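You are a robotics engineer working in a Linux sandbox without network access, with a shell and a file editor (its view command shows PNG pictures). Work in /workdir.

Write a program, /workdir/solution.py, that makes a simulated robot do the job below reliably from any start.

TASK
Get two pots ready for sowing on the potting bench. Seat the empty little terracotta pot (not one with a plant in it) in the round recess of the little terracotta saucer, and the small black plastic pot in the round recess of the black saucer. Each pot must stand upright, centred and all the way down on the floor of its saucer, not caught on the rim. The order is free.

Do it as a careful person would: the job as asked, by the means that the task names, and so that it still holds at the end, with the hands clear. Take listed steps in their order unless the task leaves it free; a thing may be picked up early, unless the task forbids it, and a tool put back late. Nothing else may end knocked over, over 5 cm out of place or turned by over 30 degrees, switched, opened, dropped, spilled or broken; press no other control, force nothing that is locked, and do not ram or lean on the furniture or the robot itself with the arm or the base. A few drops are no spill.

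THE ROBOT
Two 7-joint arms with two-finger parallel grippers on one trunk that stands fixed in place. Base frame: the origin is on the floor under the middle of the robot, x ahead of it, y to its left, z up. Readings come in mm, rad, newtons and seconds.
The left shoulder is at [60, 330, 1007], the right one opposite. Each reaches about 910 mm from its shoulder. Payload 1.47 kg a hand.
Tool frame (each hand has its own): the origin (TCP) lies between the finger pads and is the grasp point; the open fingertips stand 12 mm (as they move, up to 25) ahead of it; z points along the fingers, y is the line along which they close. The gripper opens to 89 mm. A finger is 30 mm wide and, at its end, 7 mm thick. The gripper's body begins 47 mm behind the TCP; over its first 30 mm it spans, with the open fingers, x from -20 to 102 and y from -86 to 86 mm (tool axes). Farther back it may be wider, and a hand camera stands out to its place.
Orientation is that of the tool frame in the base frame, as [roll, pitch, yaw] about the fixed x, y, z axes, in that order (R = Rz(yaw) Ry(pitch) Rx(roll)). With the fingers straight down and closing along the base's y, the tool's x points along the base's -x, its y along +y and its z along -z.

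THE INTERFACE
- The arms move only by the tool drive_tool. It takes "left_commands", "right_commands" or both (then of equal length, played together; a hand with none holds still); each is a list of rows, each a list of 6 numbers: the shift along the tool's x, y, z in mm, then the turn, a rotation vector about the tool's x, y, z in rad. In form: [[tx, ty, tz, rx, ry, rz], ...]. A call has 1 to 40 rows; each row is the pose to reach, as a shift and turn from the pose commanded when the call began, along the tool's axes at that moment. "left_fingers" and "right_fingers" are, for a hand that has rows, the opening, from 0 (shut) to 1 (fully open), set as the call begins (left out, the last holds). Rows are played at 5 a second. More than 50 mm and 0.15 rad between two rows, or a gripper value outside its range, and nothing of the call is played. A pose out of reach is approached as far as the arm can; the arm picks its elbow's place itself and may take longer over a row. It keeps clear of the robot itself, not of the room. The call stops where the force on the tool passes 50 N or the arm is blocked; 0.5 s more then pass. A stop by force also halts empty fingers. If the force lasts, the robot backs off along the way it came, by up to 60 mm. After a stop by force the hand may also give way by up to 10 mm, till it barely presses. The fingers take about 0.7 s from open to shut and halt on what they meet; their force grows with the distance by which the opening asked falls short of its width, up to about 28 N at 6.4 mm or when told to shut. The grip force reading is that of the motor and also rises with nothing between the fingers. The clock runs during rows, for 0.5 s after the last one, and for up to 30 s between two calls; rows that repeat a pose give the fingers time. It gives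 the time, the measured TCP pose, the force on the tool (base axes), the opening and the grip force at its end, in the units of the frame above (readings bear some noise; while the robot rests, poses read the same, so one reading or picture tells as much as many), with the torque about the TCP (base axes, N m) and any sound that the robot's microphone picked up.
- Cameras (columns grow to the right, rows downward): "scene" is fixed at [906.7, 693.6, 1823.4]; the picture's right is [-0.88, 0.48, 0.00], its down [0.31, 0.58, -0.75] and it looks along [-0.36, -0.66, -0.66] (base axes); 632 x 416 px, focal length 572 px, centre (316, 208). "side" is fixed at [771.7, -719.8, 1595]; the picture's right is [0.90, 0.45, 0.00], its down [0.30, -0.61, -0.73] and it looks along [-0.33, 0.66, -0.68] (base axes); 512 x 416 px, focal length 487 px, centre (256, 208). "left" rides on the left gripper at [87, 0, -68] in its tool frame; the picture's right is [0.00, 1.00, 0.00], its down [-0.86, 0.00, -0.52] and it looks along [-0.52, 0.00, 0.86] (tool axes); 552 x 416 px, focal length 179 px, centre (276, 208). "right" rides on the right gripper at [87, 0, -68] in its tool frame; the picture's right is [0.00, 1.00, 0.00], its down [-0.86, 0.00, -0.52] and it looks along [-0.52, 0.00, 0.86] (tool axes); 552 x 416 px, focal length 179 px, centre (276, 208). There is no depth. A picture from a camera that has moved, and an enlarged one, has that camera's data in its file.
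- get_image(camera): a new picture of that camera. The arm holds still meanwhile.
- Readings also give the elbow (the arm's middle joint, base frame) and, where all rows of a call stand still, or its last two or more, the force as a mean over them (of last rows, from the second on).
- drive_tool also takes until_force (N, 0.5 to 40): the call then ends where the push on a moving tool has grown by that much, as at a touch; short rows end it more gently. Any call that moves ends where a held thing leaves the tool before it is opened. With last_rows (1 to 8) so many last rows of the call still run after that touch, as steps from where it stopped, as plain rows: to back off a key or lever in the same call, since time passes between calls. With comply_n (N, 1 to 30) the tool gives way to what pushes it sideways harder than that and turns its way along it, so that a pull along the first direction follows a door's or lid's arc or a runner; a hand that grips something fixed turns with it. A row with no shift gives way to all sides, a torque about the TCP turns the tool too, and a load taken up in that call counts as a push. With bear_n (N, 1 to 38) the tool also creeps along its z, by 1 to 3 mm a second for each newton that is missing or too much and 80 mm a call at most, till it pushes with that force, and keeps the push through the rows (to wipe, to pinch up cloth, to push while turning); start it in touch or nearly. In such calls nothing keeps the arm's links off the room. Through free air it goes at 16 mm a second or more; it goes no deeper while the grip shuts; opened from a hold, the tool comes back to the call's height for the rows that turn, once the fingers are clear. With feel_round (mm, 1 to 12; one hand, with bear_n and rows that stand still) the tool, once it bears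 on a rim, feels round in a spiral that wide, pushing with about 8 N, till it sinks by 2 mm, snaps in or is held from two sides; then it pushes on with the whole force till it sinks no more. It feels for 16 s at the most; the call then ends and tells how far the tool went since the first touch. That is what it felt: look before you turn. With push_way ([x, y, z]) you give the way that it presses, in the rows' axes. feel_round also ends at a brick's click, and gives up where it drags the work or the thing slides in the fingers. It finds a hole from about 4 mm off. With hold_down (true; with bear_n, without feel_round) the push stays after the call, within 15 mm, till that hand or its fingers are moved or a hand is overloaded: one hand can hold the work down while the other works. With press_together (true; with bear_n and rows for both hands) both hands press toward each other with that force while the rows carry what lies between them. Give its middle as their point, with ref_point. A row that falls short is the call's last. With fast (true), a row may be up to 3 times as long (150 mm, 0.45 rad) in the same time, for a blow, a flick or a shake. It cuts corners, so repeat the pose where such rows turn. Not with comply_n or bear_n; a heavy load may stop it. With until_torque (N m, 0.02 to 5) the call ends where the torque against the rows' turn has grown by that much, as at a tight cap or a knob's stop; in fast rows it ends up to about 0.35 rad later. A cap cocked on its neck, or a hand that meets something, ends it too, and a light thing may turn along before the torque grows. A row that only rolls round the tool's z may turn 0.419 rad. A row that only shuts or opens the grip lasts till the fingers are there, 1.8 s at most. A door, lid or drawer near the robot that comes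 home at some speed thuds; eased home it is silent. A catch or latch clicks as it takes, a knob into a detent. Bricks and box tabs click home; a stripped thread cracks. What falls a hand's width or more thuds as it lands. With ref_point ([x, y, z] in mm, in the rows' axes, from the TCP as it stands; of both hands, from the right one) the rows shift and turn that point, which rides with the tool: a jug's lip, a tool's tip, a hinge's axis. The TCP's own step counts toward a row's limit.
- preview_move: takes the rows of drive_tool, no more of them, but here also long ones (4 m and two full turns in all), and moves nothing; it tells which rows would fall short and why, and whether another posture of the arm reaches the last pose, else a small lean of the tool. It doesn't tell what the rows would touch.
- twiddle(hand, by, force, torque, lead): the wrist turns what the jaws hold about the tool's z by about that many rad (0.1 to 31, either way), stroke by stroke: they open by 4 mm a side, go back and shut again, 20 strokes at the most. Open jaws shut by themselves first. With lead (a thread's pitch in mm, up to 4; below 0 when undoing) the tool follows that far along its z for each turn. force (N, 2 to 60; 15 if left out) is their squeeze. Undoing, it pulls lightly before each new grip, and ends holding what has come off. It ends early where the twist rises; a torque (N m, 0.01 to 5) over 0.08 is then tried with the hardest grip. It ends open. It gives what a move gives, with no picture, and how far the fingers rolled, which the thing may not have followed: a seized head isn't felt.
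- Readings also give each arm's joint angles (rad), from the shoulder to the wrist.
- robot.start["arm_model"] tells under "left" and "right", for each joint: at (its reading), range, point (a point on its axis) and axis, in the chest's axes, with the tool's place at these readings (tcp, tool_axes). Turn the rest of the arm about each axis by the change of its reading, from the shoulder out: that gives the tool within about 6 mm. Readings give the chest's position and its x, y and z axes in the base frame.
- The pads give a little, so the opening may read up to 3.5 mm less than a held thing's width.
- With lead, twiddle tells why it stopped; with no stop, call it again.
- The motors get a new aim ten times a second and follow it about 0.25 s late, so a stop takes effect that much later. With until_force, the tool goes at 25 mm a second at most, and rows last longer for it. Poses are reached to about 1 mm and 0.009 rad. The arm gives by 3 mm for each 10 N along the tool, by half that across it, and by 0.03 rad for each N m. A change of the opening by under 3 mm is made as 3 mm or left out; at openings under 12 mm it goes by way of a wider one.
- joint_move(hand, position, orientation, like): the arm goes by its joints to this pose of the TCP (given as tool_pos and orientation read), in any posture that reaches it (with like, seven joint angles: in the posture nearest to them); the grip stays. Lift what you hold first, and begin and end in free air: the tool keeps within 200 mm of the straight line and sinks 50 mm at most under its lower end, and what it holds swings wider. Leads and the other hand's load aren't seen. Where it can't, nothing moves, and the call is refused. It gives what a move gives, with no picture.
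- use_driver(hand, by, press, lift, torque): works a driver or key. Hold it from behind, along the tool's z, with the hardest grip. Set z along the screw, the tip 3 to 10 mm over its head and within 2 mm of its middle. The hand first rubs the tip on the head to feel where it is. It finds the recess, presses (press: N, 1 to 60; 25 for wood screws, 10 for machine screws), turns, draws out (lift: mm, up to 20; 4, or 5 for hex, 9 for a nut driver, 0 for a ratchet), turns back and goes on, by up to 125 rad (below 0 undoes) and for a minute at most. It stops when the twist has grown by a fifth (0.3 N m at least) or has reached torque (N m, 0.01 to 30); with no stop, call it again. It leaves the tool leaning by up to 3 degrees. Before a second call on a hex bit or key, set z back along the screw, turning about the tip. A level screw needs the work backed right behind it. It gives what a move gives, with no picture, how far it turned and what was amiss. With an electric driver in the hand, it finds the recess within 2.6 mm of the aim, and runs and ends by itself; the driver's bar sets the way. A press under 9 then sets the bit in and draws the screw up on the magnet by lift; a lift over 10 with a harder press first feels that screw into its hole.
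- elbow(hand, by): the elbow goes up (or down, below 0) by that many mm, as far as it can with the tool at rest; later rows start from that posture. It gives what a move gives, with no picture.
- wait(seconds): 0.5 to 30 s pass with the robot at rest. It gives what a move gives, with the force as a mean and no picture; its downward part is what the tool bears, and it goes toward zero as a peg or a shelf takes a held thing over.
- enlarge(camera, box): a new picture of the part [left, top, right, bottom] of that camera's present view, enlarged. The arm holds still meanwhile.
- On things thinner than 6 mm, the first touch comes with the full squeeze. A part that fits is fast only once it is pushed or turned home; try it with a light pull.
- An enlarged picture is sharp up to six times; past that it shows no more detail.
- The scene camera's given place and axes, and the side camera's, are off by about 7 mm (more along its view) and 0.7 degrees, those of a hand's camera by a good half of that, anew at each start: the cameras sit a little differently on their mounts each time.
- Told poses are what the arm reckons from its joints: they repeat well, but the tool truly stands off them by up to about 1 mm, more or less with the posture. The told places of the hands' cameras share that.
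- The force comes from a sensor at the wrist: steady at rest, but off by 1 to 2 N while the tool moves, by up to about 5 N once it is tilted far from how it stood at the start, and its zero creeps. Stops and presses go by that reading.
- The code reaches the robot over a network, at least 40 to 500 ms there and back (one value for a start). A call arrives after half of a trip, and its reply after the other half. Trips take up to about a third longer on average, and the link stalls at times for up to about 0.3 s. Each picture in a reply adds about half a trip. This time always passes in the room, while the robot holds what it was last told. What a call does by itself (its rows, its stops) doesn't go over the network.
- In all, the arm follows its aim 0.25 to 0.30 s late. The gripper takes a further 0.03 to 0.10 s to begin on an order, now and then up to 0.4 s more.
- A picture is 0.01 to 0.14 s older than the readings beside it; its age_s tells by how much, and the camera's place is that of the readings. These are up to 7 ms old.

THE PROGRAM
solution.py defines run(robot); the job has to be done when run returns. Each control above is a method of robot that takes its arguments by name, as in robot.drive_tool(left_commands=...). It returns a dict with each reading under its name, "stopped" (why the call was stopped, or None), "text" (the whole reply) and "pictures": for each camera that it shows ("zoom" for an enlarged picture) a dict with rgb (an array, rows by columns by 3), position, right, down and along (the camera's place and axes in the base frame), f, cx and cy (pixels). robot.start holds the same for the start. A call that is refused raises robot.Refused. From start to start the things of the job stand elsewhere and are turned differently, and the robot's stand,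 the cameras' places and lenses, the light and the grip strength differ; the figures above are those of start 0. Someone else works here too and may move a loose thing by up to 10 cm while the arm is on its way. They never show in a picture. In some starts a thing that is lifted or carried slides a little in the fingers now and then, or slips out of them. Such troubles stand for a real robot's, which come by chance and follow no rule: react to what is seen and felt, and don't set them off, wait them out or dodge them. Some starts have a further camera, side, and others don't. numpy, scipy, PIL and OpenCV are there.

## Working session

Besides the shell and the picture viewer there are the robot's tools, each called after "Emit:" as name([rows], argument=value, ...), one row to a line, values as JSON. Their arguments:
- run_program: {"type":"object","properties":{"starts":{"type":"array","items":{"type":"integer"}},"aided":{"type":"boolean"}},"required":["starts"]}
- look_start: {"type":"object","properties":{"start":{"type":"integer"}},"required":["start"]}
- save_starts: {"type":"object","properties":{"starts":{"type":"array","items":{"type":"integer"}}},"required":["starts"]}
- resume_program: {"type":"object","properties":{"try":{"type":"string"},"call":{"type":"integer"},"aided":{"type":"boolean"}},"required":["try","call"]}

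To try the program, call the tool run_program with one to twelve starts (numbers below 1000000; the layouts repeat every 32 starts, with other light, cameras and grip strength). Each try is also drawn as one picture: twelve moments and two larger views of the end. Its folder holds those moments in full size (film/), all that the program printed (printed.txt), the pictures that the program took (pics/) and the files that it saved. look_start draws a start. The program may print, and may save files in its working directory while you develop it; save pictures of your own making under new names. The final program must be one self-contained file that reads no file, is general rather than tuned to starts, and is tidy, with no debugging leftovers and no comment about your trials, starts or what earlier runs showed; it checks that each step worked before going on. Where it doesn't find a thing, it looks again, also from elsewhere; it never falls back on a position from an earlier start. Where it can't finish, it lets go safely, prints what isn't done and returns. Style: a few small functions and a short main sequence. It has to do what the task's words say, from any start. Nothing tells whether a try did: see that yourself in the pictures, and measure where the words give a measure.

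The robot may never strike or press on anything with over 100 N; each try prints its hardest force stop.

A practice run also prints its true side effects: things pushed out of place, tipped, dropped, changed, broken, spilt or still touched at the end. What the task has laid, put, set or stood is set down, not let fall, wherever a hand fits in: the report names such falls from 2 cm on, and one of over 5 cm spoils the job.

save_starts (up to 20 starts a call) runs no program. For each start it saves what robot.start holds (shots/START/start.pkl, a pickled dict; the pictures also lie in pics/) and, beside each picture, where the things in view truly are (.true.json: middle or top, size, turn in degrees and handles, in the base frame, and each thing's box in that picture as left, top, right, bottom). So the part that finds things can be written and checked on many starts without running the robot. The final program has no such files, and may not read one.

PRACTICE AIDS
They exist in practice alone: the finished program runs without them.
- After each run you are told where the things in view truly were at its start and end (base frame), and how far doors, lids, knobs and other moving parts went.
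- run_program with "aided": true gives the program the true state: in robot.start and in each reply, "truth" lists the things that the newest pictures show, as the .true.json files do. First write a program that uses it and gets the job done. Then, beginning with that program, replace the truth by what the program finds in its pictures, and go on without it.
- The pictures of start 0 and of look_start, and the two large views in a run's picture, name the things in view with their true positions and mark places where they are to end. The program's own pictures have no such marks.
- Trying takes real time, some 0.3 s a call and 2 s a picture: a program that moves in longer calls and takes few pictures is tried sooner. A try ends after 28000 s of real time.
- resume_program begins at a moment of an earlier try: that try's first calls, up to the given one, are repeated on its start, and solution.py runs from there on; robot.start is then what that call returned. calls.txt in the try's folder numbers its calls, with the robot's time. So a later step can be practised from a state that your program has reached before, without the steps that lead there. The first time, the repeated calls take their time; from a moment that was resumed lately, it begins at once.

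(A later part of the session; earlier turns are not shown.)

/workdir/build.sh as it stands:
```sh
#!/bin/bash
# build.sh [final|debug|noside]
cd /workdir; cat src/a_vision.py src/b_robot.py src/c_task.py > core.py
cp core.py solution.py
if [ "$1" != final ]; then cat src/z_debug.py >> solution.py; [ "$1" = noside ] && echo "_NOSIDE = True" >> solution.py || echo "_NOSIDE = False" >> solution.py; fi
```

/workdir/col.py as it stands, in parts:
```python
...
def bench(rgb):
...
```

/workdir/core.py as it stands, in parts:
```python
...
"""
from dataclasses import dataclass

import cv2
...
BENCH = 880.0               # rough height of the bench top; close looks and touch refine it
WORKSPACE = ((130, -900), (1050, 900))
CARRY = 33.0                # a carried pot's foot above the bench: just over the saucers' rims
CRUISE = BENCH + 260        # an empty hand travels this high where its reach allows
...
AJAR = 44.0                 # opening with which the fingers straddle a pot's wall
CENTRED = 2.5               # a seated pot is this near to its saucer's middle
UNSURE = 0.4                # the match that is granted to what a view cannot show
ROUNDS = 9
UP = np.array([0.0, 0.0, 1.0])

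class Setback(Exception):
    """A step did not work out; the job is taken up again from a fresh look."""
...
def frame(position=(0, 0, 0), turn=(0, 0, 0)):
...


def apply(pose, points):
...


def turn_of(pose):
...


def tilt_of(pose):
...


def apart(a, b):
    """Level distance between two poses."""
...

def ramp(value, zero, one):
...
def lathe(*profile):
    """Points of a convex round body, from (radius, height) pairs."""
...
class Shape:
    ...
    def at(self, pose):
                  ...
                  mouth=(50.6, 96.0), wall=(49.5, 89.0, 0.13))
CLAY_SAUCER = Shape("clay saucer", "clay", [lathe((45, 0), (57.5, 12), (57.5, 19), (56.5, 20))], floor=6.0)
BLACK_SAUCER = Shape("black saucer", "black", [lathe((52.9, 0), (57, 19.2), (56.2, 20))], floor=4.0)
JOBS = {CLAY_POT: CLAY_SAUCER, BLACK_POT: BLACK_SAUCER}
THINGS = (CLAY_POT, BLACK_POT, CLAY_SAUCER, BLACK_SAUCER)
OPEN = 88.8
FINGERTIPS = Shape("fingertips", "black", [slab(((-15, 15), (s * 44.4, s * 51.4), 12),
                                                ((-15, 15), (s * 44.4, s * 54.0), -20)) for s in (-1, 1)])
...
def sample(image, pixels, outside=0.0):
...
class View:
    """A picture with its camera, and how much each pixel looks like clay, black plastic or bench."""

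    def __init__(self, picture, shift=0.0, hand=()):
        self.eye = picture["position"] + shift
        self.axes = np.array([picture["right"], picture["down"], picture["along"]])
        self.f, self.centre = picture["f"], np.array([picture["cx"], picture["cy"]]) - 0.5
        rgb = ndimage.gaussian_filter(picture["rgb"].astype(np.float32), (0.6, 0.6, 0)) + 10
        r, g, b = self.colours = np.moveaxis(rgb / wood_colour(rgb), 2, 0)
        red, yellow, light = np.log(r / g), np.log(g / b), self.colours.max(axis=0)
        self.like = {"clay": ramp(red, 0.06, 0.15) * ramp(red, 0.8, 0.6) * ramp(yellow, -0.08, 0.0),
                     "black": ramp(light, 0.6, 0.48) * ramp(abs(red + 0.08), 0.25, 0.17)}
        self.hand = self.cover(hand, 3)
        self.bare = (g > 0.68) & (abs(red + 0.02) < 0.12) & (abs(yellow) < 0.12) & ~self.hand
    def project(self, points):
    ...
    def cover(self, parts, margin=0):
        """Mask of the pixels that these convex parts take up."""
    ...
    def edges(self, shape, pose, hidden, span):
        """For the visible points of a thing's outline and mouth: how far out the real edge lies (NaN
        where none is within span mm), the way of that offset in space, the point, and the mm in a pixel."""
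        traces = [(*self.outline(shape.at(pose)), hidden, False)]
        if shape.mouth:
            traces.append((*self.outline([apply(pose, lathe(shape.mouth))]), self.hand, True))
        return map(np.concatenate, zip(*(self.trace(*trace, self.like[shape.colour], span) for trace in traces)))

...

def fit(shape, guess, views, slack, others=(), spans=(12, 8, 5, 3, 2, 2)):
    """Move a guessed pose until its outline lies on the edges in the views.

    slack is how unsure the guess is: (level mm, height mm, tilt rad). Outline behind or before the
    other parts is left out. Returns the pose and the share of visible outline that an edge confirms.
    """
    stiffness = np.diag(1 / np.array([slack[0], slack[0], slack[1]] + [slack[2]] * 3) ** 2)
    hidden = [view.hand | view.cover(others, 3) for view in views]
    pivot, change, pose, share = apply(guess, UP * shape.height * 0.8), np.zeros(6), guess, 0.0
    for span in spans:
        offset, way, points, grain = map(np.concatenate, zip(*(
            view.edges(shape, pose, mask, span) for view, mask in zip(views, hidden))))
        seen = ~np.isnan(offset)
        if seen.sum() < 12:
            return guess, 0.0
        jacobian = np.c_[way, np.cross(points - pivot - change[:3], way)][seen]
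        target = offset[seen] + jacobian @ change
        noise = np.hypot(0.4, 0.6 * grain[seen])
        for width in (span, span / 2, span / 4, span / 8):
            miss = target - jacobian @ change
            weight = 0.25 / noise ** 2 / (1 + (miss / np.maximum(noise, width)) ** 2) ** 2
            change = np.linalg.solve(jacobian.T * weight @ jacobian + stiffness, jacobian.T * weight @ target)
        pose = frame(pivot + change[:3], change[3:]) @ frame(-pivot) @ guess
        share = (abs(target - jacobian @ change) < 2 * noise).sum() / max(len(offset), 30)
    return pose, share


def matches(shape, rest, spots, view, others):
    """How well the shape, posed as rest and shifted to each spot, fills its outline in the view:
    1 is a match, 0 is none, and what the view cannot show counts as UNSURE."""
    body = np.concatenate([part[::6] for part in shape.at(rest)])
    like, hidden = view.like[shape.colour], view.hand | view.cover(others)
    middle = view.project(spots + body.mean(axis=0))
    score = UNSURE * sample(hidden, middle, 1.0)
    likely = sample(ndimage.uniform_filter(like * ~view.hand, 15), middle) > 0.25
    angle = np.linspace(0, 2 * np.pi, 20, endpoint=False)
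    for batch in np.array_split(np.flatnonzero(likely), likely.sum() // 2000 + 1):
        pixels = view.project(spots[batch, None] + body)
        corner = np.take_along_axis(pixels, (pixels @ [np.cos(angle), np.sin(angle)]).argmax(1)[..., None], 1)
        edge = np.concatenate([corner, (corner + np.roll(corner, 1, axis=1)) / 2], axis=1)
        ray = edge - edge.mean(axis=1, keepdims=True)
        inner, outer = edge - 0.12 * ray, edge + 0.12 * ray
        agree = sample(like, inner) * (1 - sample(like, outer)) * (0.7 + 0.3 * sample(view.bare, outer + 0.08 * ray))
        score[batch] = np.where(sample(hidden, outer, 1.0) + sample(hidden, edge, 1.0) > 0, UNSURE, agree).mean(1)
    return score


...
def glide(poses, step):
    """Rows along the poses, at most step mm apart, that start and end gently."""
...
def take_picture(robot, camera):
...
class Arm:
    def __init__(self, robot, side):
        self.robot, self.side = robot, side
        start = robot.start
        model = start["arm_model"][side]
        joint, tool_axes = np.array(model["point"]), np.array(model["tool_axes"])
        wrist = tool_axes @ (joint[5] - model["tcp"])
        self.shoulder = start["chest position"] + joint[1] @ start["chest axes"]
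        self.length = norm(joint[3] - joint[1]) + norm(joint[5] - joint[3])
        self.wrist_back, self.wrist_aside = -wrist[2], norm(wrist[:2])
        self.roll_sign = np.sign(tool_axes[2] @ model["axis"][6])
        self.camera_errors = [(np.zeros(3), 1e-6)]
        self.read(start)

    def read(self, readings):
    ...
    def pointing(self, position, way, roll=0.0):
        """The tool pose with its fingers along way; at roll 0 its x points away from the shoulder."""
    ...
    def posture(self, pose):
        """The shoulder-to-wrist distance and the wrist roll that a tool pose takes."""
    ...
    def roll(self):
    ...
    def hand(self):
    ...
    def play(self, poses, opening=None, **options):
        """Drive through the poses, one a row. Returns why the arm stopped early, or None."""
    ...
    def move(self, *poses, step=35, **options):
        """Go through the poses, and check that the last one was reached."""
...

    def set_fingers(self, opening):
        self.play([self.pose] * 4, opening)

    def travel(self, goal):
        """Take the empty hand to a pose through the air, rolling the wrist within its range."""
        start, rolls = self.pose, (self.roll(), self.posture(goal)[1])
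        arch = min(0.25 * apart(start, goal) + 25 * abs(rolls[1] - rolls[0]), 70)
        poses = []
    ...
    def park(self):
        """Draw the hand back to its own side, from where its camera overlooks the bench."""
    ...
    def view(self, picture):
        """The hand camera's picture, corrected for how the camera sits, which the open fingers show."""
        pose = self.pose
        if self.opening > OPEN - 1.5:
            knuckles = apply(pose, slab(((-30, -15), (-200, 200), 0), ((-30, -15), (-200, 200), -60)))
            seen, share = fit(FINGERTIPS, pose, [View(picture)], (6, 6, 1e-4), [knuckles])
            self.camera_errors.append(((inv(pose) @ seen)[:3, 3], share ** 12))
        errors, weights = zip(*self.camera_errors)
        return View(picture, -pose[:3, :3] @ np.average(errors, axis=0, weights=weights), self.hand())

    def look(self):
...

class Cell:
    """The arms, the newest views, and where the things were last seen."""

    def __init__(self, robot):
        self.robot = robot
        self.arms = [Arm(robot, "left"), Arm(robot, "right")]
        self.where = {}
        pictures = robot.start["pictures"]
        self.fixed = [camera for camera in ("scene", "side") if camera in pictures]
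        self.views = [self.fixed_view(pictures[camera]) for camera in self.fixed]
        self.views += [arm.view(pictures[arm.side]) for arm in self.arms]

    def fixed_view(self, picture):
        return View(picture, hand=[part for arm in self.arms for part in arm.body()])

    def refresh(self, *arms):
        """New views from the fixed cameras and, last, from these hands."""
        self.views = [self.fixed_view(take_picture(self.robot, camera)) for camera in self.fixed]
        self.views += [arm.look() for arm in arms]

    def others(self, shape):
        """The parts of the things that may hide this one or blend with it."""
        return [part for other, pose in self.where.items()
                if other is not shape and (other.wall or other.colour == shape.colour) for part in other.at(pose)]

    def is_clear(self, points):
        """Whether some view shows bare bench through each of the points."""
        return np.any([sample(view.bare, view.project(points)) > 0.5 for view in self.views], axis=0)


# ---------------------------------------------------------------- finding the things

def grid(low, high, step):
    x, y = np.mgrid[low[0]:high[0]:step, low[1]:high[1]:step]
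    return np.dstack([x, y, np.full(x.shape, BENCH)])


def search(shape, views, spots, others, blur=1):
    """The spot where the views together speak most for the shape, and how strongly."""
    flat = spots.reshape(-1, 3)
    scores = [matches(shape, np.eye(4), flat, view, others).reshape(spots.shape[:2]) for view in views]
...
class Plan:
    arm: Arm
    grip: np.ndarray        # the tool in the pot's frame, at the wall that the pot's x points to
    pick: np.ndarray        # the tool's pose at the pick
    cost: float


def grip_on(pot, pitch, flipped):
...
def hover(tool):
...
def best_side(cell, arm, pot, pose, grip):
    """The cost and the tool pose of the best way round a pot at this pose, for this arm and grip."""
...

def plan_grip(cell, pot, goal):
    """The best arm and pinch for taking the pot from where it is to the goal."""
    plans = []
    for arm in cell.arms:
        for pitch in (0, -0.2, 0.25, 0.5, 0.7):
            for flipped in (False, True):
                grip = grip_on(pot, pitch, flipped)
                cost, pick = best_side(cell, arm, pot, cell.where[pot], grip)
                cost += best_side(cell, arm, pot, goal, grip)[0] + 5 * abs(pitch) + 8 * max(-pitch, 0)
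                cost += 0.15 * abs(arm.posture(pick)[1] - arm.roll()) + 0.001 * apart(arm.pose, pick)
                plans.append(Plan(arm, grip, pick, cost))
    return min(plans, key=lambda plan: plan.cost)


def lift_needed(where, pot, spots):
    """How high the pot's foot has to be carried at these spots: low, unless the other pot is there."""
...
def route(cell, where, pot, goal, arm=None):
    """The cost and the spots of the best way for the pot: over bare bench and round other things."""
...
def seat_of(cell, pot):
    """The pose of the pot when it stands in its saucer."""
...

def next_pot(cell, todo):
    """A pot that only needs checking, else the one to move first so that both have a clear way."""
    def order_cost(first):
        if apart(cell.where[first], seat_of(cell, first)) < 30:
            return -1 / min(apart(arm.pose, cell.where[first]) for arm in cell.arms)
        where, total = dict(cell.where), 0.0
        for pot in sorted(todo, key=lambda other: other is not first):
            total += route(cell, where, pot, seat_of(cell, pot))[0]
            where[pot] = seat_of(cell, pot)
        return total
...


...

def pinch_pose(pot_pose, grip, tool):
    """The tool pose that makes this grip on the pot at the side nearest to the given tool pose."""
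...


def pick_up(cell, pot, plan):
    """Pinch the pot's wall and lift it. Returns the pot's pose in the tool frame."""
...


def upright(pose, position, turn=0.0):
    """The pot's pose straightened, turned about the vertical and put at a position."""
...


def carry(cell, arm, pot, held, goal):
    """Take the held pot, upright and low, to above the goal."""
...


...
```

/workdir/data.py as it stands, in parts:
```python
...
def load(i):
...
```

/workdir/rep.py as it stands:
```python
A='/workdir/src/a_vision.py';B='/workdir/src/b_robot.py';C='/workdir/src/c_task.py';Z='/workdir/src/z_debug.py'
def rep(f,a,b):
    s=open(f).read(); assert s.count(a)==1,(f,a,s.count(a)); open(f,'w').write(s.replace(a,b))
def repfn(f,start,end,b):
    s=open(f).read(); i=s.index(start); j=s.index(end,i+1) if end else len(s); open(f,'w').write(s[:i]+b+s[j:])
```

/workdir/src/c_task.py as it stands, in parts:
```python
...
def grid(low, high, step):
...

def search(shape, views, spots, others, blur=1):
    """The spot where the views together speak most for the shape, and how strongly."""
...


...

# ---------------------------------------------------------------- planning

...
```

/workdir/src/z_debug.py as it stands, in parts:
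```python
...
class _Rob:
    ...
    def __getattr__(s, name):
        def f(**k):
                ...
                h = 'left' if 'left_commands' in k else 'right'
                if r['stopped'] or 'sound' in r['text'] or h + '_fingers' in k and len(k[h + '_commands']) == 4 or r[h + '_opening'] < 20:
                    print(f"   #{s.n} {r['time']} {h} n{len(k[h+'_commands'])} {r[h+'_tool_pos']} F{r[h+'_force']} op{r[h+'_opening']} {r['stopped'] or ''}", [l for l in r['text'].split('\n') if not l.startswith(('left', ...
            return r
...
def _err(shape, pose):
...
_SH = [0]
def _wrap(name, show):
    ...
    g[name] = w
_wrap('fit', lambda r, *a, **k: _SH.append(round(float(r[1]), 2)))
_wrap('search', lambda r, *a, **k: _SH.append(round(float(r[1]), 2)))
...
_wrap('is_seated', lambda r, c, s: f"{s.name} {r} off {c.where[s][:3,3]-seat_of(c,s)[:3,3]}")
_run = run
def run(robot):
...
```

View /workdir/v/a.png

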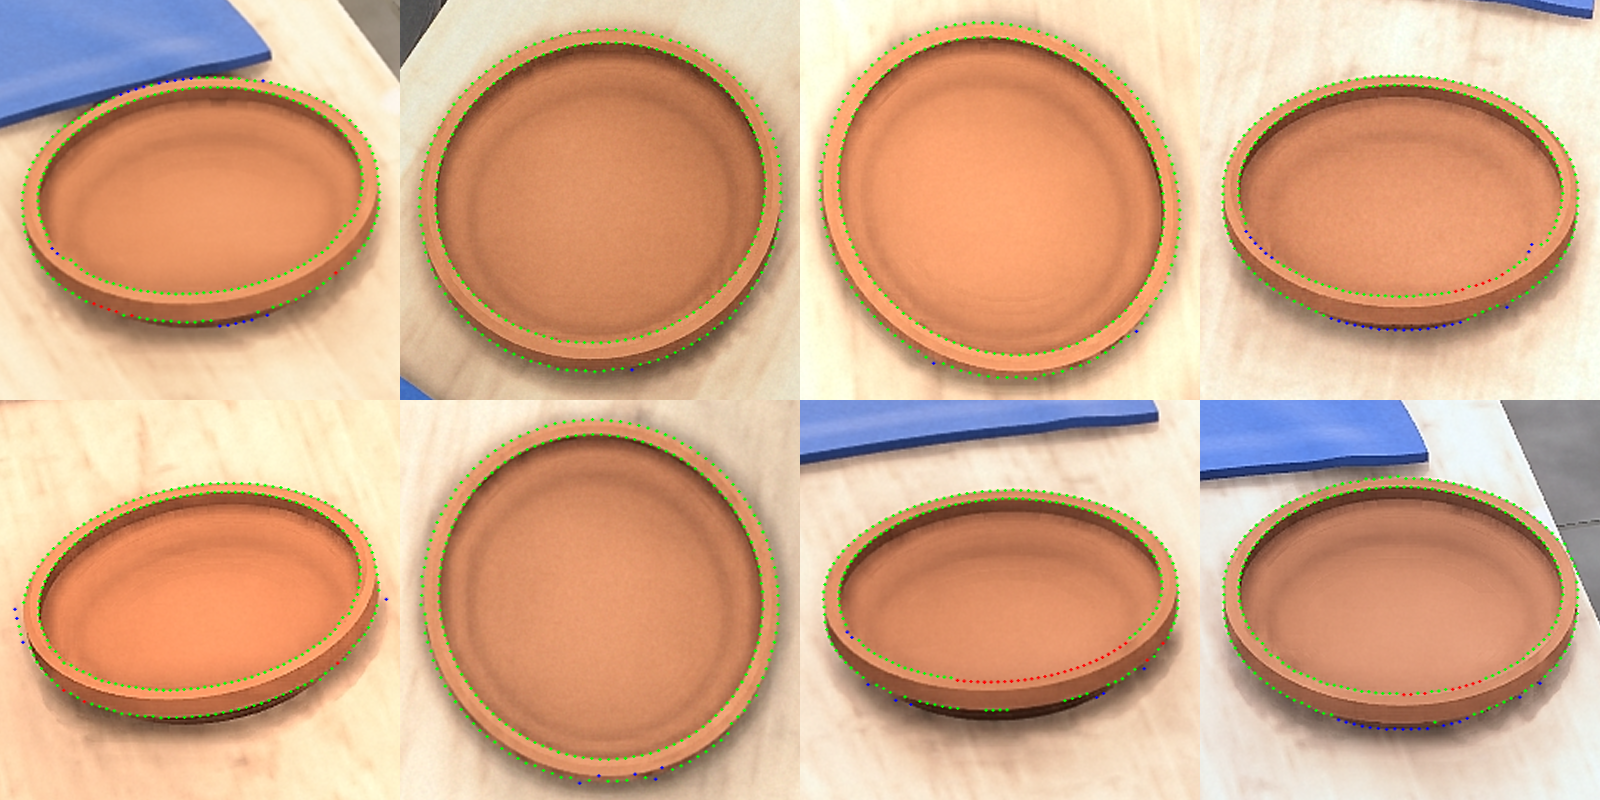

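```bash
cd /workdir && mkdir -p old && cp -r src old/src_v1 && python - <<'E'
from rep import *
rep(A,'''CLAY_SAUCER = Shape("clay saucer", "clay", [lathe((45, 0), (57.5, 12), (57.5, 19), (56.5, 20))], floor=6.0)
BLACK_SAUCER = Shape("black saucer", "black", [lathe((52.9, 0), (57, 19.2), (56.2, 20))], floor=4.0)''',
'''CLAY_SAUCER = Shape("clay saucer", "clay", [lathe((43, 0), (52, 12)), lathe((57.8, 12.6), (58.3, 19), (57.5, 20))],
                    mouth=(53.0, 20.0), floor=6.0)
BLACK_SAUCER = Shape("black saucer", "black", [lathe((52.7, 0), (56.8, 19.2), (56, 20))], floor=4.0)''')
rep(A,"self.hand, True","self.hand if shape.wall else hidden, True")
rep(A,"CARRY = 33.0 ","CARRY = 36.0 ")
rep(A,'''ROUNDS = 9
''','''CONFIRMED = 0.65            # the share of a thing's outline that edges must confirm
STANDING = (10, 2, 0.003)   # how unsure a guessed pose is: level mm, height mm, tilt rad
LOOSE = (8, 8, 0.15)
ROUNDS = 10
''')
rep(A,'''    """A picture with its camera, and how much each pixel looks like clay, black plastic or bench."""

    def __init__(self, picture, shift=0.0, hand=()):
        self.eye = picture["position"] + shift
''','''    """A picture with its camera, whose place is good to slack mm, and how much each pixel looks like
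    clay, black plastic or bench. The parts in hand are the robot's own."""

    def __init__(self, picture, shift=0.0, hand=(), slack=0.01):
        self.eye, self.slack = picture["position"] + shift, slack
''')
repfn(A,"def fit(","def matches(",'''def fit(guesses, views, others=(), spans=(12, 8, 5, 3, 2, 2)):
    """Move guessed poses until the things' outlines lie on the edges in the views.

    guesses holds a pose and its slack for each shape. Outline behind or before the other parts is left
    out. Returns for each shape its pose and the best share of its outline that a view confirms, which
    is NaN where no view shows enough of it.
    """
    slack = np.concatenate([np.repeat(s, (2, 1, 3)) for _, s in guesses.values()] + [[v.slack] * 3 for v in views])
    change = np.zeros(len(slack))
    columns = dict(zip([*guesses, *views], np.split(np.arange(len(slack)), np.cumsum(
        [6] * len(guesses) + [3] * len(views)))))
    poses = {shape: pose for shape, (pose, _) in guesses.items()}
    pivots = {shape: apply(pose, UP * shape.height * 0.8) for shape, pose in poses.items()}
    for span in spans:
        blocks = {}
        for view, shape in product(views, guesses):
            drift = frame(change[columns[view]])
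            near = [*others, *(part for other in poses if other is not shape for part in other.at(poses[other]))]
            hidden = view.hand | view.cover([apply(drift, part) for part in near], 3)
            offset, way, points, grain = view.edges(shape, drift @ poses[shape], hidden, span)
            jacobian = np.zeros((len(offset), len(slack)))
            jacobian[:, columns[view]] = way
            jacobian[:, columns[shape]] = np.c_[way, np.cross(points - apply(drift, pivots[shape]), way)]
            blocks[view, shape] = jacobian, np.nan_to_num(offset, nan=1e3) + jacobian @ change, np.hypot(0.4, 0.6 * grain)
        jacobian, target, noise = map(np.concatenate, zip(*blocks.values()))
        for width in (span, span / 2, span / 4, span / 8):
            weight = 0.25 / noise ** 2 / (1 + ((target - jacobian @ change) / np.maximum(noise, width)) ** 2) ** 2
            change = np.linalg.solve(jacobian.T * weight @ jacobian + np.diag(slack ** -2), jacobian.T * weight @ target)
        for shape, (guess, _) in guesses.items():
            shift, turn = np.split(change[columns[shape]], 2)
            poses[shape] = frame(pivots[shape] + shift, turn) @ frame(-pivots[shape]) @ guess
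    shares = dict.fromkeys(guesses, np.nan)
    for (_, shape), (jacobian, target, noise) in blocks.items():
        if len(target) >= 30:
            shares[shape] = np.fmax(shares[shape], np.mean(abs(target - jacobian @ change) < 2 * noise))
    return {shape: (poses[shape], shares[shape]) for shape in guesses}


''')
rep(A,"from dataclasses import dataclass\n","from contextlib import suppress\nfrom dataclasses import dataclass\nfrom itertools import chain, product\n")
rep(A,'''def matches(shape, rest, spots, view, others):
    """How well the shape, posed as rest and shifted to each spot, fills its outline in the view:
    1 is a match, 0 is none, and what the view cannot show counts as UNSURE."""
    body = np.concatenate([part[::6] for part in shape.at(rest)])''','''def matches(shape, spots, view, others):
    """How well the shape, standing on each spot, fills its outline in the view: 1 is a match, 0 is none,
    and what the view cannot show counts as UNSURE."""
    body = np.concatenate([part[::6] for part in shape.parts])''')

rep(B,'''            seen, share = fit(FINGERTIPS, pose, [View(picture)], (6, 6, 1e-4), [knuckles])
            self.camera_errors.append(((inv(pose) @ seen)[:3, 3], share ** 12))''','''            seen, share = fit({FINGERTIPS: (pose, (6, 6, 1e-4))}, [View(picture)], [knuckles])[FINGERTIPS]
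            self.camera_errors.append(((inv(pose) @ seen)[:3, 3], np.nan_to_num(share) ** 12))''')
rep(B,'''    def set_fingers(self, opening):
        self.play([self.pose] * 4, opening)
''','''    def set_fingers(self, opening):
        self.play([self.pose] * 4, opening)

    def holds(self):
        """Whether the fingers have halted on a pot's wall."""
        return 3 < self.opening < AJAR - 15
''')
repfn(B,"class Cell:",None,'''class Cell:
    """The arms, the newest view of each camera, and where the things were last seen."""

    def __init__(self, robot):
        self.robot, pictures = robot, robot.start["pictures"]
        self.arms = [Arm(robot, "left"), Arm(robot, "right")]
        self.where = {}
        self.shifts = {camera: np.zeros(3) for camera in ("scene", "side") if camera in pictures}
        self.views = {camera: self.fixed_view(camera, pictures[camera]) for camera in self.shifts}
        self.views |= {arm.side: arm.view(pictures[arm.side]) for arm in self.arms}
        self.first_views = list(self.views.values())

    def fixed_view(self, camera, picture, slack=0.01):
        return View(picture, self.shifts[camera], [part for arm in self.arms for part in arm.body()], slack)

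    def refresh(self, *arms):
        """New views from the fixed cameras and from these hands."""
        self.views = {camera: self.fixed_view(camera, take_picture(self.robot, camera)) for camera in self.shifts}
        self.views |= {arm.side: arm.look() for arm in arms}

    def close_ups(self, pot):
        """Enlarged views of a pot from the fixed cameras that have it in their picture."""
        middle, views = apply(self.where[pot], 40 * UP), []
        for camera in self.shifts:
            view = self.views[camera]
            pixel, size = view.project(middle), view.hand.shape[::-1]
            half = 125 * view.f / norm(middle - view.eye)
            if np.all((pixel > 0) & (pixel < size)):
                box = np.clip([pixel - half, pixel + half], 0, size).astype(int).ravel().tolist()
                picture = self.robot.enlarge(camera=camera, box=box)["pictures"]["zoom"]
                views.append(self.fixed_view(camera, picture, slack=6))
        return views

    def others(self, *shapes):
        """The parts of the other things that may hide these or blend with them."""
        return [part for other, pose in self.where.items() for part in other.at(pose)
                if other not in shapes and (other.wall or other.colour == shapes[0].colour)]

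    def is_clear(self, points):
        """Whether some view shows bare bench through each of the points."""
        return np.any([sample(view.bare, view.project(points)) > 0.5
                       for view in (*self.first_views, *self.views.values())], axis=0)
''')

repfn(C,"def search(","# ---------------------------------------------------------------- planning",'''def likely_spots(cell, shape):
    """The few spots on the whole bench where the views together speak most for a thing."""
    spots, others = grid(*WORKSPACE, 6), [] if shape.wall else cell.others(shape)
    scores = [matches(shape, spots.reshape(-1, 3), view, others).reshape(spots.shape[:2]) for view in cell.views.values()]
    evidence = sum(ndimage.maximum_filter(score, 5) - UNSURE + 0.1 * score for score in scores)
    for _ in range(3):
        if evidence.max() > 0.15:
            best = spots.reshape(-1, 3)[evidence.argmax()]
            evidence[norm(spots - best, axis=2) < 50] = 0
            yield frame(best)


def sight(cell, shape, near, view):
    """The pose that one view gives for a thing that stands about there, and the share confirmed."""
    others, spots = cell.others(shape), grid(near[:2, 3] - 30, near[:2, 3] + 31, 3).reshape(-1, 3)
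    for saucer in JOBS.values():
        if shape.wall and saucer in cell.where and apart(near, cell.where[saucer]) < 30:
            spots[:, 2] += saucer.floor
    scores = matches(shape, spots, view, others)
    guess = frame(spots[scores.argmax()])
    if scores.max() < UNSURE + 0.05:
        return guess, 0.0
    pose, share = fit({shape: (guess, STANDING)}, [view], others)[shape]
    if shape.wall and share < 0.85:
        leaning, better = fit({shape: (guess, LOOSE)}, [view], others)[shape]
        if tilt_of(leaning) > 0.08 and better > max(share + 0.1, 0.8):
            return leaning, better
    return pose, share


def locate(cell, shape, near):
    """Place a thing by the nearest view that confirms it about there. Returns each confirming camera's pose for it."""
    sights = {camera: sight(cell, shape, near, view) for camera, view in cell.views.items()}
    seen = {camera: pose for camera, (pose, share) in sights.items() if share >= CONFIRMED}
    if seen:
        cell.where[shape] = seen[min(seen, key=lambda camera: norm(cell.views[camera].eye - near[:3, 3]))]
    return seen


def survey(cell, shapes):
    """Look for things in the newest views: where they were, else anywhere. Returns those not found."""
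    return [shape for shape in shapes if not any(
        locate(cell, shape, near) for near in chain([cell.where[shape]] if shape in cell.where else [],
                                                    likely_spots(cell, shape)))]


def find_things(cell, shapes):
    """Survey the bench, and look from elsewhere for as long as one of the things is missing."""
    missing = survey(cell, shapes)
    for (ahead, out), arm in product(((440, -200), (440, 120)), cell.arms):
        if missing:
            for other in cell.arms:
                other.park()
            arm.travel(arm.pointing(arm.shoulder + [ahead, out * np.sign(arm.shoulder[1]), 150], -UP))
            cell.refresh(*cell.arms)
            missing = survey(cell, missing)
    for shape in missing:
        cell.where.pop(shape, None)


def measure(cell, slacks, views):
    """Refine where a pot and its saucer are from several views at once. Returns the shares confirmed."""
    found = fit({shape: (cell.where[shape], slack) for shape, slack in slacks.items()}, views, cell.others(*slacks))
    cell.where |= {shape: pose for shape, (pose, share) in found.items() if share >= CONFIRMED}
    return {shape: share for shape, (_, share) in found.items()}


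''')
E
sed -n 1,12p src/c_task.py
```

```text
# ---------------------------------------------------------------- finding the things

def grid(low, high, step):
    x, y = np.mgrid[low[0]:high[0]:step, low[1]:high[1]:step]
    return np.dstack([x, y, np.full(x.shape, BENCH)])


def likely_spots(cell, shape):
    """The few spots on the whole bench where the views together speak most for a thing."""
    spots, others = grid(*WORKSPACE, 6), [] if shape.wall else cell.others(shape)
```

```bash
cd /workdir && python - <<'E'
from rep import *
rep(B,"View(picture, -pose[:3, :3] @ np.average(errors, axis=0, weights=weights), self.hand())","View(picture, -pose[:3, :3] @ np.average(errors, axis=0, weights=weights), self.hand(), slack=1)")
rep(B,'''        self.camera_errors = [(np.zeros(3), 1e-6)]
''','''        self.camera_errors = [(np.zeros(3), 1e-6)]
        self.held = np.eye(4)   # the pose of a held pot in the tool frame
''')
rep(B,'''    def close_ups(self, pot):''','''    def align(self, seen, camera):
        """Correct the fixed cameras' places by one thing's poses as seen by them and by this camera."""
        for fixed in self.shifts.keys() & seen.keys():
            error = seen[camera][:3, 3] - seen[fixed][:3, 3]
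            self.shifts[fixed] += error
            self.views[fixed].eye += error

    def close_ups(self, pot):''')
rep(C,'''    cost: float
''','''    cost: float
    direct: bool = True     # whether this arm takes the pot all the way
''')
rep(C,'''def plan_grip(cell, pot, goal):
    """The best arm and pinch for taking the pot from where it is to the goal."""''','''def plan_grip(cell, pot, start, goal):
    """The best arm and pinch for taking the pot from one pose to another."""''')
rep(C,"best_side(cell, arm, pot, cell.where[pot], grip)","best_side(cell, arm, pot, start, grip)")
repfn(C,"def next_pot(","def pinch_pose(",'''def free_spot(cell, pot, start):
    """A bare place on the pot's way to its saucer, as near to both arms as can be."""
    spots = route(cell, cell.where | {pot: start}, pot, seat_of(cell, pot))[1]
    cost = np.max([norm(spots - arm.shoulder, axis=1) for arm in cell.arms], axis=0)
    cost += 500 * np.mean(~cell.is_clear(spots[:, None] + lathe((20, 0), (50, 0))), axis=1)
    for shape, pose in cell.where.items():
        if shape is not pot:
            cost += 1000 * ramp(norm(spots - pose[:3, 3], axis=1), 135, 100)
    return frame(spots[cost.argmin()])


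def make_plan(cell, pot):
    """Straight into the saucer if one arm reaches both, else to a place where the other arm takes over."""
    start, seat = cell.where[pot], seat_of(cell, pot)
    plan = plan_grip(cell, pot, start, seat)
    if plan.cost >= 100:
        halfway = free_spot(cell, pot, start)
        plan = plan_grip(cell, pot, start, halfway)
        plan.direct = False
        if max(plan.cost, plan_grip(cell, pot, halfway, seat).cost) >= 100:
            raise Setback(f"the {pot.name} or its saucer is out of reach")
    return plan


def next_pot(cell, pots):
    """The pot to move first so that both have a clear way."""
    def order_cost(first):
        where, total = dict(cell.where), 0.0
        for pot in sorted(pots, key=lambda other: other is not first):
            total += route(cell, where, pot, seat_of(cell, pot))[0]
            where[pot] = seat_of(cell, pot)
        return total
    return min(pots, key=order_cost)


# ---------------------------------------------------------------- the steps

def approach(cell, pot):
    """Hold a hand over the pot and measure it; plan anew if anything has been moved meanwhile."""
    for _ in range(4):
        before, plan = dict(cell.where), make_plan(cell, pot)
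        for arm in cell.arms:
            if arm is not plan.arm:
                arm.park()
        plan.arm.travel(hover(plan.pick))
        cell.refresh(plan.arm)
        seen = locate(cell, pot, before[pot])
        if plan.arm.side in seen:
            cell.align(seen, plan.arm.side)
            survey(cell, [shape for shape in THINGS if shape is not pot])
            if all(apart(cell.where[shape], pose) < 30 for shape, pose in before.items()):
                return plan
        elif survey(cell, [pot]):
            break
    raise Setback(f"the {pot.name} could not be measured")


def is_seated(cell, pot, views, tolerance):
    """Whether these views and close-ups show the pot upright and centred on its saucer's floor."""
    seat = seat_of(cell, pot)
    if apart(cell.where[pot], seat) > 12 or tilt_of(cell.where[pot]) > 0.1:
        return False
    cell.where[pot] = frame([*cell.where[pot][:2, 3], seat[2, 3]])
    shares = measure(cell, dict.fromkeys((pot, JOBS[pot]), (10, 0.3, 0.003)), views + cell.close_ups(pot))
    refuted = any(share < CONFIRMED for share in shares.values())
    return not refuted and apart(cell.where[pot], seat_of(cell, pot)) < tolerance


''')
repfn(C,"def pick_up(","def upright(",'''def inspect(cell, arm, pot, saucer=None):
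    """Measure how the pot sits in the hand, and the saucer below it. Returns False if that is gone."""
    cell.where[pot] = arm.pose @ arm.held
    slacks = {pot: LOOSE, saucer: STANDING} if saucer else {pot: LOOSE}
    shares = measure(cell, slacks, [arm.look(), *cell.close_ups(pot)])
    if not (arm.holds() and shares[pot] >= CONFIRMED):
        raise Setback(f"the {pot.name} is no longer firmly in the hand")
    arm.held = inv(arm.pose) @ cell.where[pot]
    return not shares.get(saucer, 1.0) < CONFIRMED


def pick_up(cell, pot, plan):
    """Pinch the pot's wall and lift it."""
    arm = plan.arm
    tool = pinch_pose(cell.where[pot], plan.grip, plan.pick)
    arm.move(hover(tool), opening=AJAR)
    arm.move(tool, step=10, until_force=6)
    if not measure(cell, {pot: (5, 2, 0.01)}, [arm.look()])[pot] >= CONFIRMED:
        raise Setback(f"the {pot.name} is not between the fingers")
    arm.move(pinch_pose(cell.where[pot], plan.grip, tool))
    arm.set_fingers(0)
    if not arm.holds():
        raise Setback(f"the fingers missed the {pot.name}")
    arm.held = inv(arm.pose) @ cell.where[pot]
    arm.move(frame((BENCH + CARRY - cell.where[pot][2, 3]) * UP) @ arm.pose, step=10)
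    inspect(cell, arm, pot)


''')
repfn(C,"def carry(",None,'''def carry(cell, arm, pot, goal):
    """Take the held pot, upright and low, to above the goal. Returns False if the arm can't reach it."""
    start, grip = arm.pose @ arm.held, inv(arm.held)
    end = upright(start, goal[:3, 3])
    spots, turn = np.array([goal[:3, 3]]), 0.0
    if apart(start, goal) > 40:
        cost, place = best_side(cell, arm, pot, end, grip)
        if cost >= 100:
            return False
        bearing = np.unwrap([np.arctan2(*(pose[1::-1, 3] - arm.shoulder[1::-1])) for pose in (arm.pose, place)])
        about = bearing[1] - bearing[0] + arm.roll() - arm.posture(place)[1]
        turn = np.unwrap([about, turn_of(place @ arm.held @ inv(end))[2]])[1]
        spots = np.r_[[start[:3, 3]], route(cell, cell.where, pot, goal, arm)[1][2:-2], spots]
    spots[:, 2] = BENCH + lift_needed(cell.where, pot, spots)
    turns = np.linspace(0, turn, len(spots))
    arm.move(*(upright(start, spot, angle) @ grip for spot, angle in zip(spots, turns)), step=22)
    cell.where[pot] = arm.pose @ arm.held
    return True


def line_up(cell, arm, pot):
    """Bring the held pot above its saucer, following that if it has been moved. Returns whether it is there."""
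    for _ in range(5):
        if not carry(cell, arm, pot, seat_of(cell, pot)):
            break
        if not inspect(cell, arm, pot, JOBS[pot]):
            cell.refresh(arm)
            if survey(cell, [JOBS[pot]]):
                break
        elif apart(cell.where[pot], seat_of(cell, pot)) < 6:
            return True
    return False


def hold_above(arm, goal, height):
    arm.move(upright(arm.pose @ arm.held, goal[:3, 3] + height * UP) @ inv(arm.held), step=8, until_force=5)


def touch_down(arm, depth):
    """Lower the hand slowly until what it holds bears on something. Returns whether it did."""
    start = arm.pose
    return arm.play([frame(-down * UP) @ start for down in np.arange(1, depth, 1.2)], until_force=3) is not None


def set_down(cell, arm, pot, goal):
    """Stand the held pot on the goal and draw the fingers out."""
    hold_above(arm, goal, 6)
    touched = touch_down(arm, 18)
    cell.where[pot] = arm.pose @ arm.held
    if not touched or cell.where[pot][2, 3] > goal[2, 3] + 5:
        raise Setback(f"the {pot.name} did not come down where it should")
    arm.set_fingers(AJAR)
    arm.move(hover(arm.pose), step=15)


def deliver(cell, pot, plan):
    """Move the pot into its saucer or, where this arm can't, to a free place on the way."""
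    arm, start = plan.arm, cell.where[pot]
    pick_up(cell, pot, plan)
    if plan.direct and line_up(cell, arm, pot):
        hold_above(arm, seat_of(cell, pot), 9)
        inspect(cell, arm, pot, JOBS[pot])
        set_down(cell, arm, pot, seat_of(cell, pot))
    else:
        halfway = free_spot(cell, pot, start)
        if not carry(cell, arm, pot, halfway):
            raise Setback(f"no free place for the {pot.name} is in reach")
        inspect(cell, arm, pot)
        set_down(cell, arm, pot, halfway)


def seat(cell, pot):
    """Move the pot until it is seen to stand centred in its saucer."""
    for _ in range(4):
        plan = approach(cell, pot)
        if is_seated(cell, pot, [cell.views[plan.arm.side]], CENTRED):
            return
        deliver(cell, pot, plan)
        if is_seated(cell, pot, [plan.arm.look()], CENTRED):
            return
    raise Setback(f"the {pot.name} is not centred yet")


def withdraw(cell):
    """Set down whatever is held, draw the hands back and take a fresh look."""
    for arm in cell.arms:
        with suppress(Setback, cell.robot.Refused):
            if arm.opening < OPEN - 5:
                arm.play([arm.pose])
                if arm.holds():
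                    touch_down(arm, CARRY + 15)
                    arm.set_fingers(AJAR)
                arm.play(glide([arm.pose, hover(arm.pose)], 15))
            arm.park()
    cell.refresh(*cell.arms)


def run(robot):
    cell, todo, tries = Cell(robot), list(JOBS), dict.fromkeys(JOBS, 0)
    for _ in range(ROUNDS):
        try:
            find_things(cell, [*todo, *(JOBS[pot] for pot in todo)])
            while ready := [pot for pot in todo if pot in cell.where and JOBS[pot] in cell.where]:
                pot = next_pot(cell, [pot for pot in ready if tries[pot] < 3] or ready)
                tries[pot] += 1
                seat(cell, pot)
                todo.remove(pot)
        except (Setback, robot.Refused) as trouble:
            print("Looking again:", trouble)
        withdraw(cell)
        views = [cell.views[arm.side] for arm in cell.arms]
        todo = [pot for pot in JOBS if pot in todo or not is_seated(cell, pot, views, 2 * CENTRED)]
        if not todo:
            break
    for pot, saucer in JOBS.items():
        print(f"The {pot.name} is {'NOT ' if pot in todo else ''}seated in the {saucer.name}.")
''')
repfn(Z,"_wrap('fit'","_run = run",'''_f2 = lambda d: {getattr(k, 'name', k): round(float(v), 2) for k, v in d.items()}
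_wrap('sight', lambda r, *a, **k: _SH.append(round(float(r[1]), 2)))
_wrap('locate', lambda r, c, s, near: f"{s.name} near {near[:2,3].astype(int)} -> {_err(s, c.where[s]) if r else None} {_SH[-len(c.views):]}")
_wrap('measure', lambda r, c, sl, v: ' | '.join(f"{s.name} {_err(s, c.where[s])} {r[s]:.2f}" for s in sl))
_wrap('inspect', lambda r, c, arm, s, *a: f"{r} rim in tool {apply(arm.held, UP*s.height)}")
_wrap('make_plan', lambda r, c, s: f"{s.name} {r.arm.side} direct {r.direct} cost {r.cost:.1f} posture {np.array(r.arm.posture(r.pick))} pitch {np.degrees(np.arcsin(r.grip[1,2])):.0f}")
_wrap('is_seated', lambda r, c, s, v, t: f"{s.name} {r} off {c.where[s][:3,3]-seat_of(c,s)[:3,3]}")
''')
rep(Z," or h + '_fingers' in k and len(k[h + '_commands']) == 4 or r[h + '_opening'] < 20"," or k.get(h + '_fingers') == 0")
rep(Z,"{r['stopped'] or ''}","{(r['stopped'] or '')[:110]}")
E
./build.sh debug; cat data.py; cat t_plan.py
```

```text
import pickle,json,glob,numpy as np
def load(i):
    s=pickle.load(open(f'/workdir/shots/{i}/start.pkl','rb'))
    T={}
    for f in glob.glob(f'/workdir/shots/{i}/pics/*.true.json'):
        for t in json.load(open(f))['things']:
            if 'top' in t: T[t['name']]=np.array(t['top'][:2]+[880.])
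            elif t['name']=='little clay pot': T['clay pot']=np.array(t['centre'][:2]+[880.])
            elif t['name']=='small plastic plant pot': T['black pot']=np.array(t['centre'][:2]+[880.])
    return s,T
from core import *
import core,time
from data import load
np.set_printoptions(precision=1,suppress=True,linewidth=200)
class R: pass
for i in range(22):
    t0=time.time();s,T=load(i); r=R(); r.start=s; c=Cell(r); m=survey(c)
    o=f"{i} miss{m} err{[int(norm(c.where[x][:3,3]-T[x.name])) for x in c.where]} first {next_pot(c,list(JOBS)).name}"
    for p in JOBS:
        pl=plan_grip(c,p,seat_of(c,p)); cost,sp=route(c,c.where,p,seat_of(c,p),pl.arm)
        o+=f" | {pl.arm.side} {pl.cost:.1f} {np.array(pl.arm.posture(pl.pick))} p{np.degrees(np.arcsin(pl.grip[1,2])):.0f} camup {apply(pl.pick,np.array([87,0,-68]))[2]-pl.pick[2,3]:.0f} route {cost:.0f}/{apart(c.where[p],seat_of(c,p)):.0f} lift {lift_needed(c.where,p,sp).max():.0f}"
    print(o,f'{time.time()-t0:.1f}s')
```

```bash
cd /workdir && cat > t_plan.py <<'E'
from core import *
import core,time,sys
from data import load
from multiprocessing import Pool
np.set_printoptions(precision=1,suppress=True,linewidth=200)
class R: pass
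def job(a):
    i,side=a
    t0=time.time();s,T=load(i); r=R(); r.start=s
    if not side: s['pictures'].pop('side')
    c=Cell(r); m=survey(c,THINGS)
    o=f"{i} {'S' if side else '-'} miss{[x.name for x in m]} err{[int(norm(c.where[x][:2,3]-T[x.name][:2])) for x in c.where]} {time.time()-t0:.1f}s"
    if not m and side:
        o+=f" first {next_pot(c,list(JOBS)).name[:5]}"
        for p in JOBS:
            pl=make_plan(c,p); o+=f" | {pl.arm.side} {pl.direct} {pl.cost:.1f} p{np.degrees(np.arcsin(pl.grip[1,2])):.0f}"
    W=dict(c.where)
    for sh in THINGS:
        for near in likely_spots(c,sh):
            sg={cam:sight(c,sh,near,v) for cam,v in c.views.items()}
            good=norm(near[:2,3]-T[sh.name][:2])<40; best=np.nanmax([q for p,q in sg.values()])
            if (good and best<.85) or (not good and best>.5): o+=f"\n     {'true' if good else 'FALSE'} {sh.name} {near[:2,3]} {[round(float(q),2) for p,q in sg.values()]}"
    return o
if __name__=='__main__':
    with Pool(2) as p:
        for o in p.imap(job,[(i,s) for i in range(22) for s in (1,0)]): print(o)
E
OMP_NUM_THREADS=1 python t_plan.py
```

```text
0 S miss[] err[1, 7, 3, 2] 1.4s first clay  | right True 0.2 p0 | right True 1.5 p0
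0 - miss[] err[1, 7, 3, 2] 1.0s
     true clay saucer [ 550. -390.] [0.75, 0.71, 0.72]
1 S miss[] err[0, 1, 12, 0] 1.5s first clay  | left True 1.8 p0 | left True 1.3 p0
     FALSE clay pot [730. 252.] [0.62, 0.49, 0.0, 0.0]
     FALSE black saucer [ 970. -186.] [0.0, 0.0, 0.0, 0.57]
1 - miss[] err[0, 1, 12, 0] 1.0s
     FALSE clay pot [718. 234.] [0.62, 0.0, 0.0]
     FALSE black saucer [ 970. -186.] [0.0, 0.0, 0.57]
2 S miss[] err[2, 7, 13, 7] 1.2s first black | right True 0.2 p0 | right True 2.3 p0
     FALSE clay pot [ 904. -312.] [0.0, 0.0, 0.0, 0.66]
     FALSE black saucer [694. -24.] [0.81, 0.4, 0.0, nan]
2 - miss[] err[2, 7, 13, 7] 0.9s
     FALSE clay pot [ 904. -312.] [0.0, 0.0, 0.66]
     true clay saucer [ 616. -390.] [0.73, 0.7, 0.0]
     FALSE black saucer [712. -24.] [0.81, nan, nan]
3 S miss[] err[1, 4, 2, 2] 1.2s first clay  | right True 0.7 p0 | right True 4.0 p-14
     FALSE clay pot [ 676. -348.] [0.0, 0.77, 0.0, 0.0]
     FALSE clay pot [808. 402.] [0.0, 0.43, 0.61, 0.0]
     FALSE black saucer [226. 210.] [0.0, 0.55, 0.0, 0.0]
3 - miss[] err[1, 4, 2, 2] 0.9s
     FALSE clay pot [820. 414.] [0.0, 0.61, 0.0]
     FALSE black pot [580. -30.] [0.56, 0.0, 0.0]
4 S miss[] err[2, 5, 3, 5] 1.5s first clay  | right True 2.2 p0 | right True 5.6 p-40
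     FALSE clay pot [1006. -270.] [0.0, 0.56, 0.0, 0.0]
     FALSE clay saucer [682.  96.] [nan, 0.54, 0.25, 0.0]
4 - miss[] err[2, 5, 3, 5] 1.1s
5 S miss[] err[3, 7, 6, 2] 1.5s first black | right True 1.2 p0 | right True 3.1 p-14
     FALSE clay pot [ 952. -384.] [0.0, 0.0, 0.0, 0.59]
     true clay saucer [ 574. -342.] [0.59, 0.7, 0.63, 0.0]
5 - miss['clay saucer'] err[3, 7, 2] 1.0s
     FALSE clay pot [ 964. -384.] [0.0, 0.0, 0.59]
     FALSE clay pot [ 928. -420.] [0.0, 0.0, 0.56]
     true clay saucer [ 574. -348.] [0.59, 0.63, 0.0]
     FALSE black saucer [ 670. -864.] [0.54, 0.0, 0.0]
6 S miss[] err[0, 2, 9, 11] 1.2s first clay  | right True 2.0 p0 | right True 0.6 p0
     FALSE clay pot [ 712. -378.] [0.72, 0.51, 0.0, 0.0]
     FALSE black pot [ 718. -246.] [0.68, 0.66, 0.0, 0.0]
6 - miss[] err[0, 2, 9, 11] 0.9s
     FALSE clay pot [ 700. -378.] [0.72, 0.0, 0.0]
     FALSE clay pot [ 922. -324.] [0.0, 0.57, 0.19]
7 S miss[] err[5, 2, 12, 12] 1.1s first clay  | right True 5.9 p-40 | right True 1.7 p0
     FALSE clay pot [ 766. -366.] [0.93, 0.0, 0.0, 0.0]
     FALSE black pot [730.  24.] [0.0, 0.94, 0.0, 0.0]
     true clay saucer [ 742. -360.] [0.74, 0.62, 0.0, 0.76]
7 - miss[] err[14, 2, 12, 12] 0.7s
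     FALSE clay pot [ 766. -366.] [0.93, 0.0, 0.0]
     FALSE clay pot [1006. -282.] [0.0, 0.0, 0.58]
     true clay saucer [ 742. -360.] [0.74, 0.0, 0.76]
8 S miss[] err[2, 13, 2, 6] 1.2s first clay  | right True 5.5 p-29 | right True 6.5 p-40
     FALSE clay saucer [838. 588.] [0.0, 0.55, 0.0, 0.0]
8 - miss[] err[2, 13, 2, 6] 0.9s
     true clay saucer [ 526. -372.] [0.74, 0.67, 0.63]
9 S miss[] err[0, 1, 10, 1] 1.4s first black | right True 3.3 p0 | right True 1.8 p0
     FALSE clay pot [ 958. -186.] [0.0, 0.0, 0.0, 0.68]
     true clay saucer [ 778. -294.] [0.7, 0.81, 0.0, 0.77]
9 - miss[] err[0, 1, 10, 1] 1.0s
     FALSE clay pot [ 946. -192.] [0.0, 0.0, 0.68]
     true clay saucer [ 778. -294.] [0.7, 0.0, 0.77]
10 S miss[] err[2, 1, 2, 3] 1.3s first clay  | right True 0.4 p0 | right True 3.9 p-14
     FALSE clay pot [ 946. -366.] [0.0, 0.0, 0.0, 0.52]
     FALSE black pot [1048.  816.] [0.0, 0.0, 0.0, 0.71]
     true clay saucer [ 544. -336.] [0.6, 0.7, 0.65, 0.7]
10 - miss[] err[2, 1, 2, 3] 0.9s
     FALSE clay pot [ 946. -366.] [0.0, 0.0, 0.52]
     FALSE black pot [1048.  816.] [0.0, 0.0, 0.71]
     true clay saucer [ 544. -336.] [0.6, 0.65, 0.7]
11 S miss[] err[3, 5, 4, 4] 1.2s first clay  | right True 1.0 p0 | right True 1.7 p0
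     FALSE clay pot [ 658. -360.] [0.0, 0.81, 0.0, 0.0]
     true clay saucer [ 640. -348.] [0.84, 0.8, 0.0, 0.71]
11 - miss[] err[3, 5, 4, 4] 0.9s
     true clay saucer [ 634. -348.] [0.84, 0.0, 0.71]
12 S miss[] err[1, 6, 1, 0] 1.2s first clay  | right True 2.7 p0 | right True 2.3 p0
     FALSE clay pot [ 550. -342.] [0.59, 0.5, 0.13, 0.0]
     FALSE black pot [ 544. -192.] [0.77, 0.84, 0.0, 0.0]
     true clay saucer [ 544. -372.] [0.78, 0.59, 0.68, 0.68]
     FALSE clay saucer [ 754. -138.] [0.0, 0.68, nan, 0.0]
     FALSE black saucer [280. 264.] [0.8, 0.0, 0.0, 0.0]
12 - miss[] err[1, 6, 1, 0] 0.9s
     true clay saucer [ 544. -366.] [0.78, 0.68, 0.68]
     FALSE clay saucer [724. -84.] [0.66, 0.0, 0.0]
     FALSE black saucer [280. 264.] [0.8, 0.0, 0.0]
13 S miss[] err[2, 2, 4, 1] 1.3s first clay  | left True 0.7 p0 | left True 5.5 p-14
     FALSE clay pot [886. 582.] [0.0, 0.56, 0.0, 0.0]
     true clay saucer [592. 354.] [0.8, 0.6, 0.68, 0.75]
13 - miss[] err[2, 2, 4, 1] 1.0s
     FALSE clay pot [610. 294.] [0.69, 0.0, 0.0]
     true clay saucer [592. 360.] [0.8, 0.68, 0.75]
14 S miss[] err[1, 4, 8, 1] 1.4s first black | right True 1.7 p0 | right True 1.4 p0
     true clay saucer [ 526. -438.] [0.76, 0.74, 0.74, 0.61]
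14 - miss[] err[1, 4, 8, 1] 1.0s
     true clay saucer [ 526. -438.] [0.76, 0.74, 0.61]
15 S miss[] err[4, 3, 3, 0] 1.6s first clay  | right True 1.4 p0 | right True 1.6 p0
     true clay saucer [ 562. -282.] [0.58, 0.73, 0.83, 0.77]
15 - miss[] err[4, 3, 3, 0] 1.1s
     true clay saucer [ 556. -282.] [0.58, 0.83, 0.77]
     FALSE clay saucer [604. 180.] [0.0, 0.63, nan]
16 S miss[] err[1, 3, 6, 1] 1.6s first clay  | right True 1.7 p0 | left True 2.2 p0
     FALSE clay pot [ 916. -288.] [0.61, 0.0, 0.0, 0.0]
     true clay saucer [ 706. -336.] [0.61, 0.7, 0.66, 0.0]
     FALSE black saucer [694. -30.] [1.0, nan, 0.0, 0.0]
16 - miss[] err[1, 3, 6, 1] 1.1s
     FALSE clay pot [ 910. -276.] [0.61, 0.0, 0.0]
     true clay saucer [ 706. -336.] [0.61, 0.66, 0.0]
     FALSE black saucer [694. -30.] [1.0, 0.0, 0.0]
17 S miss[] err[1, 5, 1, 3] 1.2s first clay  | left True 0.9 p0 | right True 3.1 p-14
17 - miss[] err[1, 5, 1, 3] 0.8s
18 S miss[] err[4, 5, 7, 3] 1.4s first clay  | right True 1.2 p0 | right True 3.6 p14
18 - miss[] err[4, 5, 7, 3] 1.0s
     true clay saucer [ 538. -414.] [0.7, 0.75, 0.62]
19 S miss[] err[5, 3, 1, 1] 1.3s first black | right True 2.5 p0 | right True 4.3 p-14
     true clay saucer [ 610. -222.] [0.65, 0.72, 0.0, 0.84]
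19 - miss[] err[5, 3, 1, 1] 0.9s
     true clay saucer [ 610. -222.] [0.65, 0.0, 0.84]
20 S miss[] err[2, 6, 9, 3] 1.1s first clay  | right True 0.9 p0 | right True 2.2 p0
20 - miss[] err[2, 6, 9, 3] 0.8s
     FALSE clay pot [ 664. -450.] [0.57, 0.0, 0.0]
21 S miss[] err[1, 3, 1, 1] 1.2s first clay  | right True 2.0 p0 | right True 1.6 p0
     FALSE clay pot [ 940. -192.] [0.0, 0.0, 0.65, 0.0]
     true clay saucer [ 544. -294.] [0.68, 0.74, 0.68, 0.73]
21 - miss[] err[1, 3, 1, 1] 0.9s
     FALSE clay pot [ 940. -192.] [0.0, 0.65, 0.0]
     FALSE black pot [634.   6.] [0.82, 0.0, 0.0]
     true clay saucer [ 538. -294.] [0.68, 0.68, 0.73]/workdir/t_plan.py:21: RuntimeWarning: All-NaN axis encountered
  good=norm(near[:2,3]-T[sh.name][:2])<40; best=np.nanmax([q for p,q in sg.values()])
```

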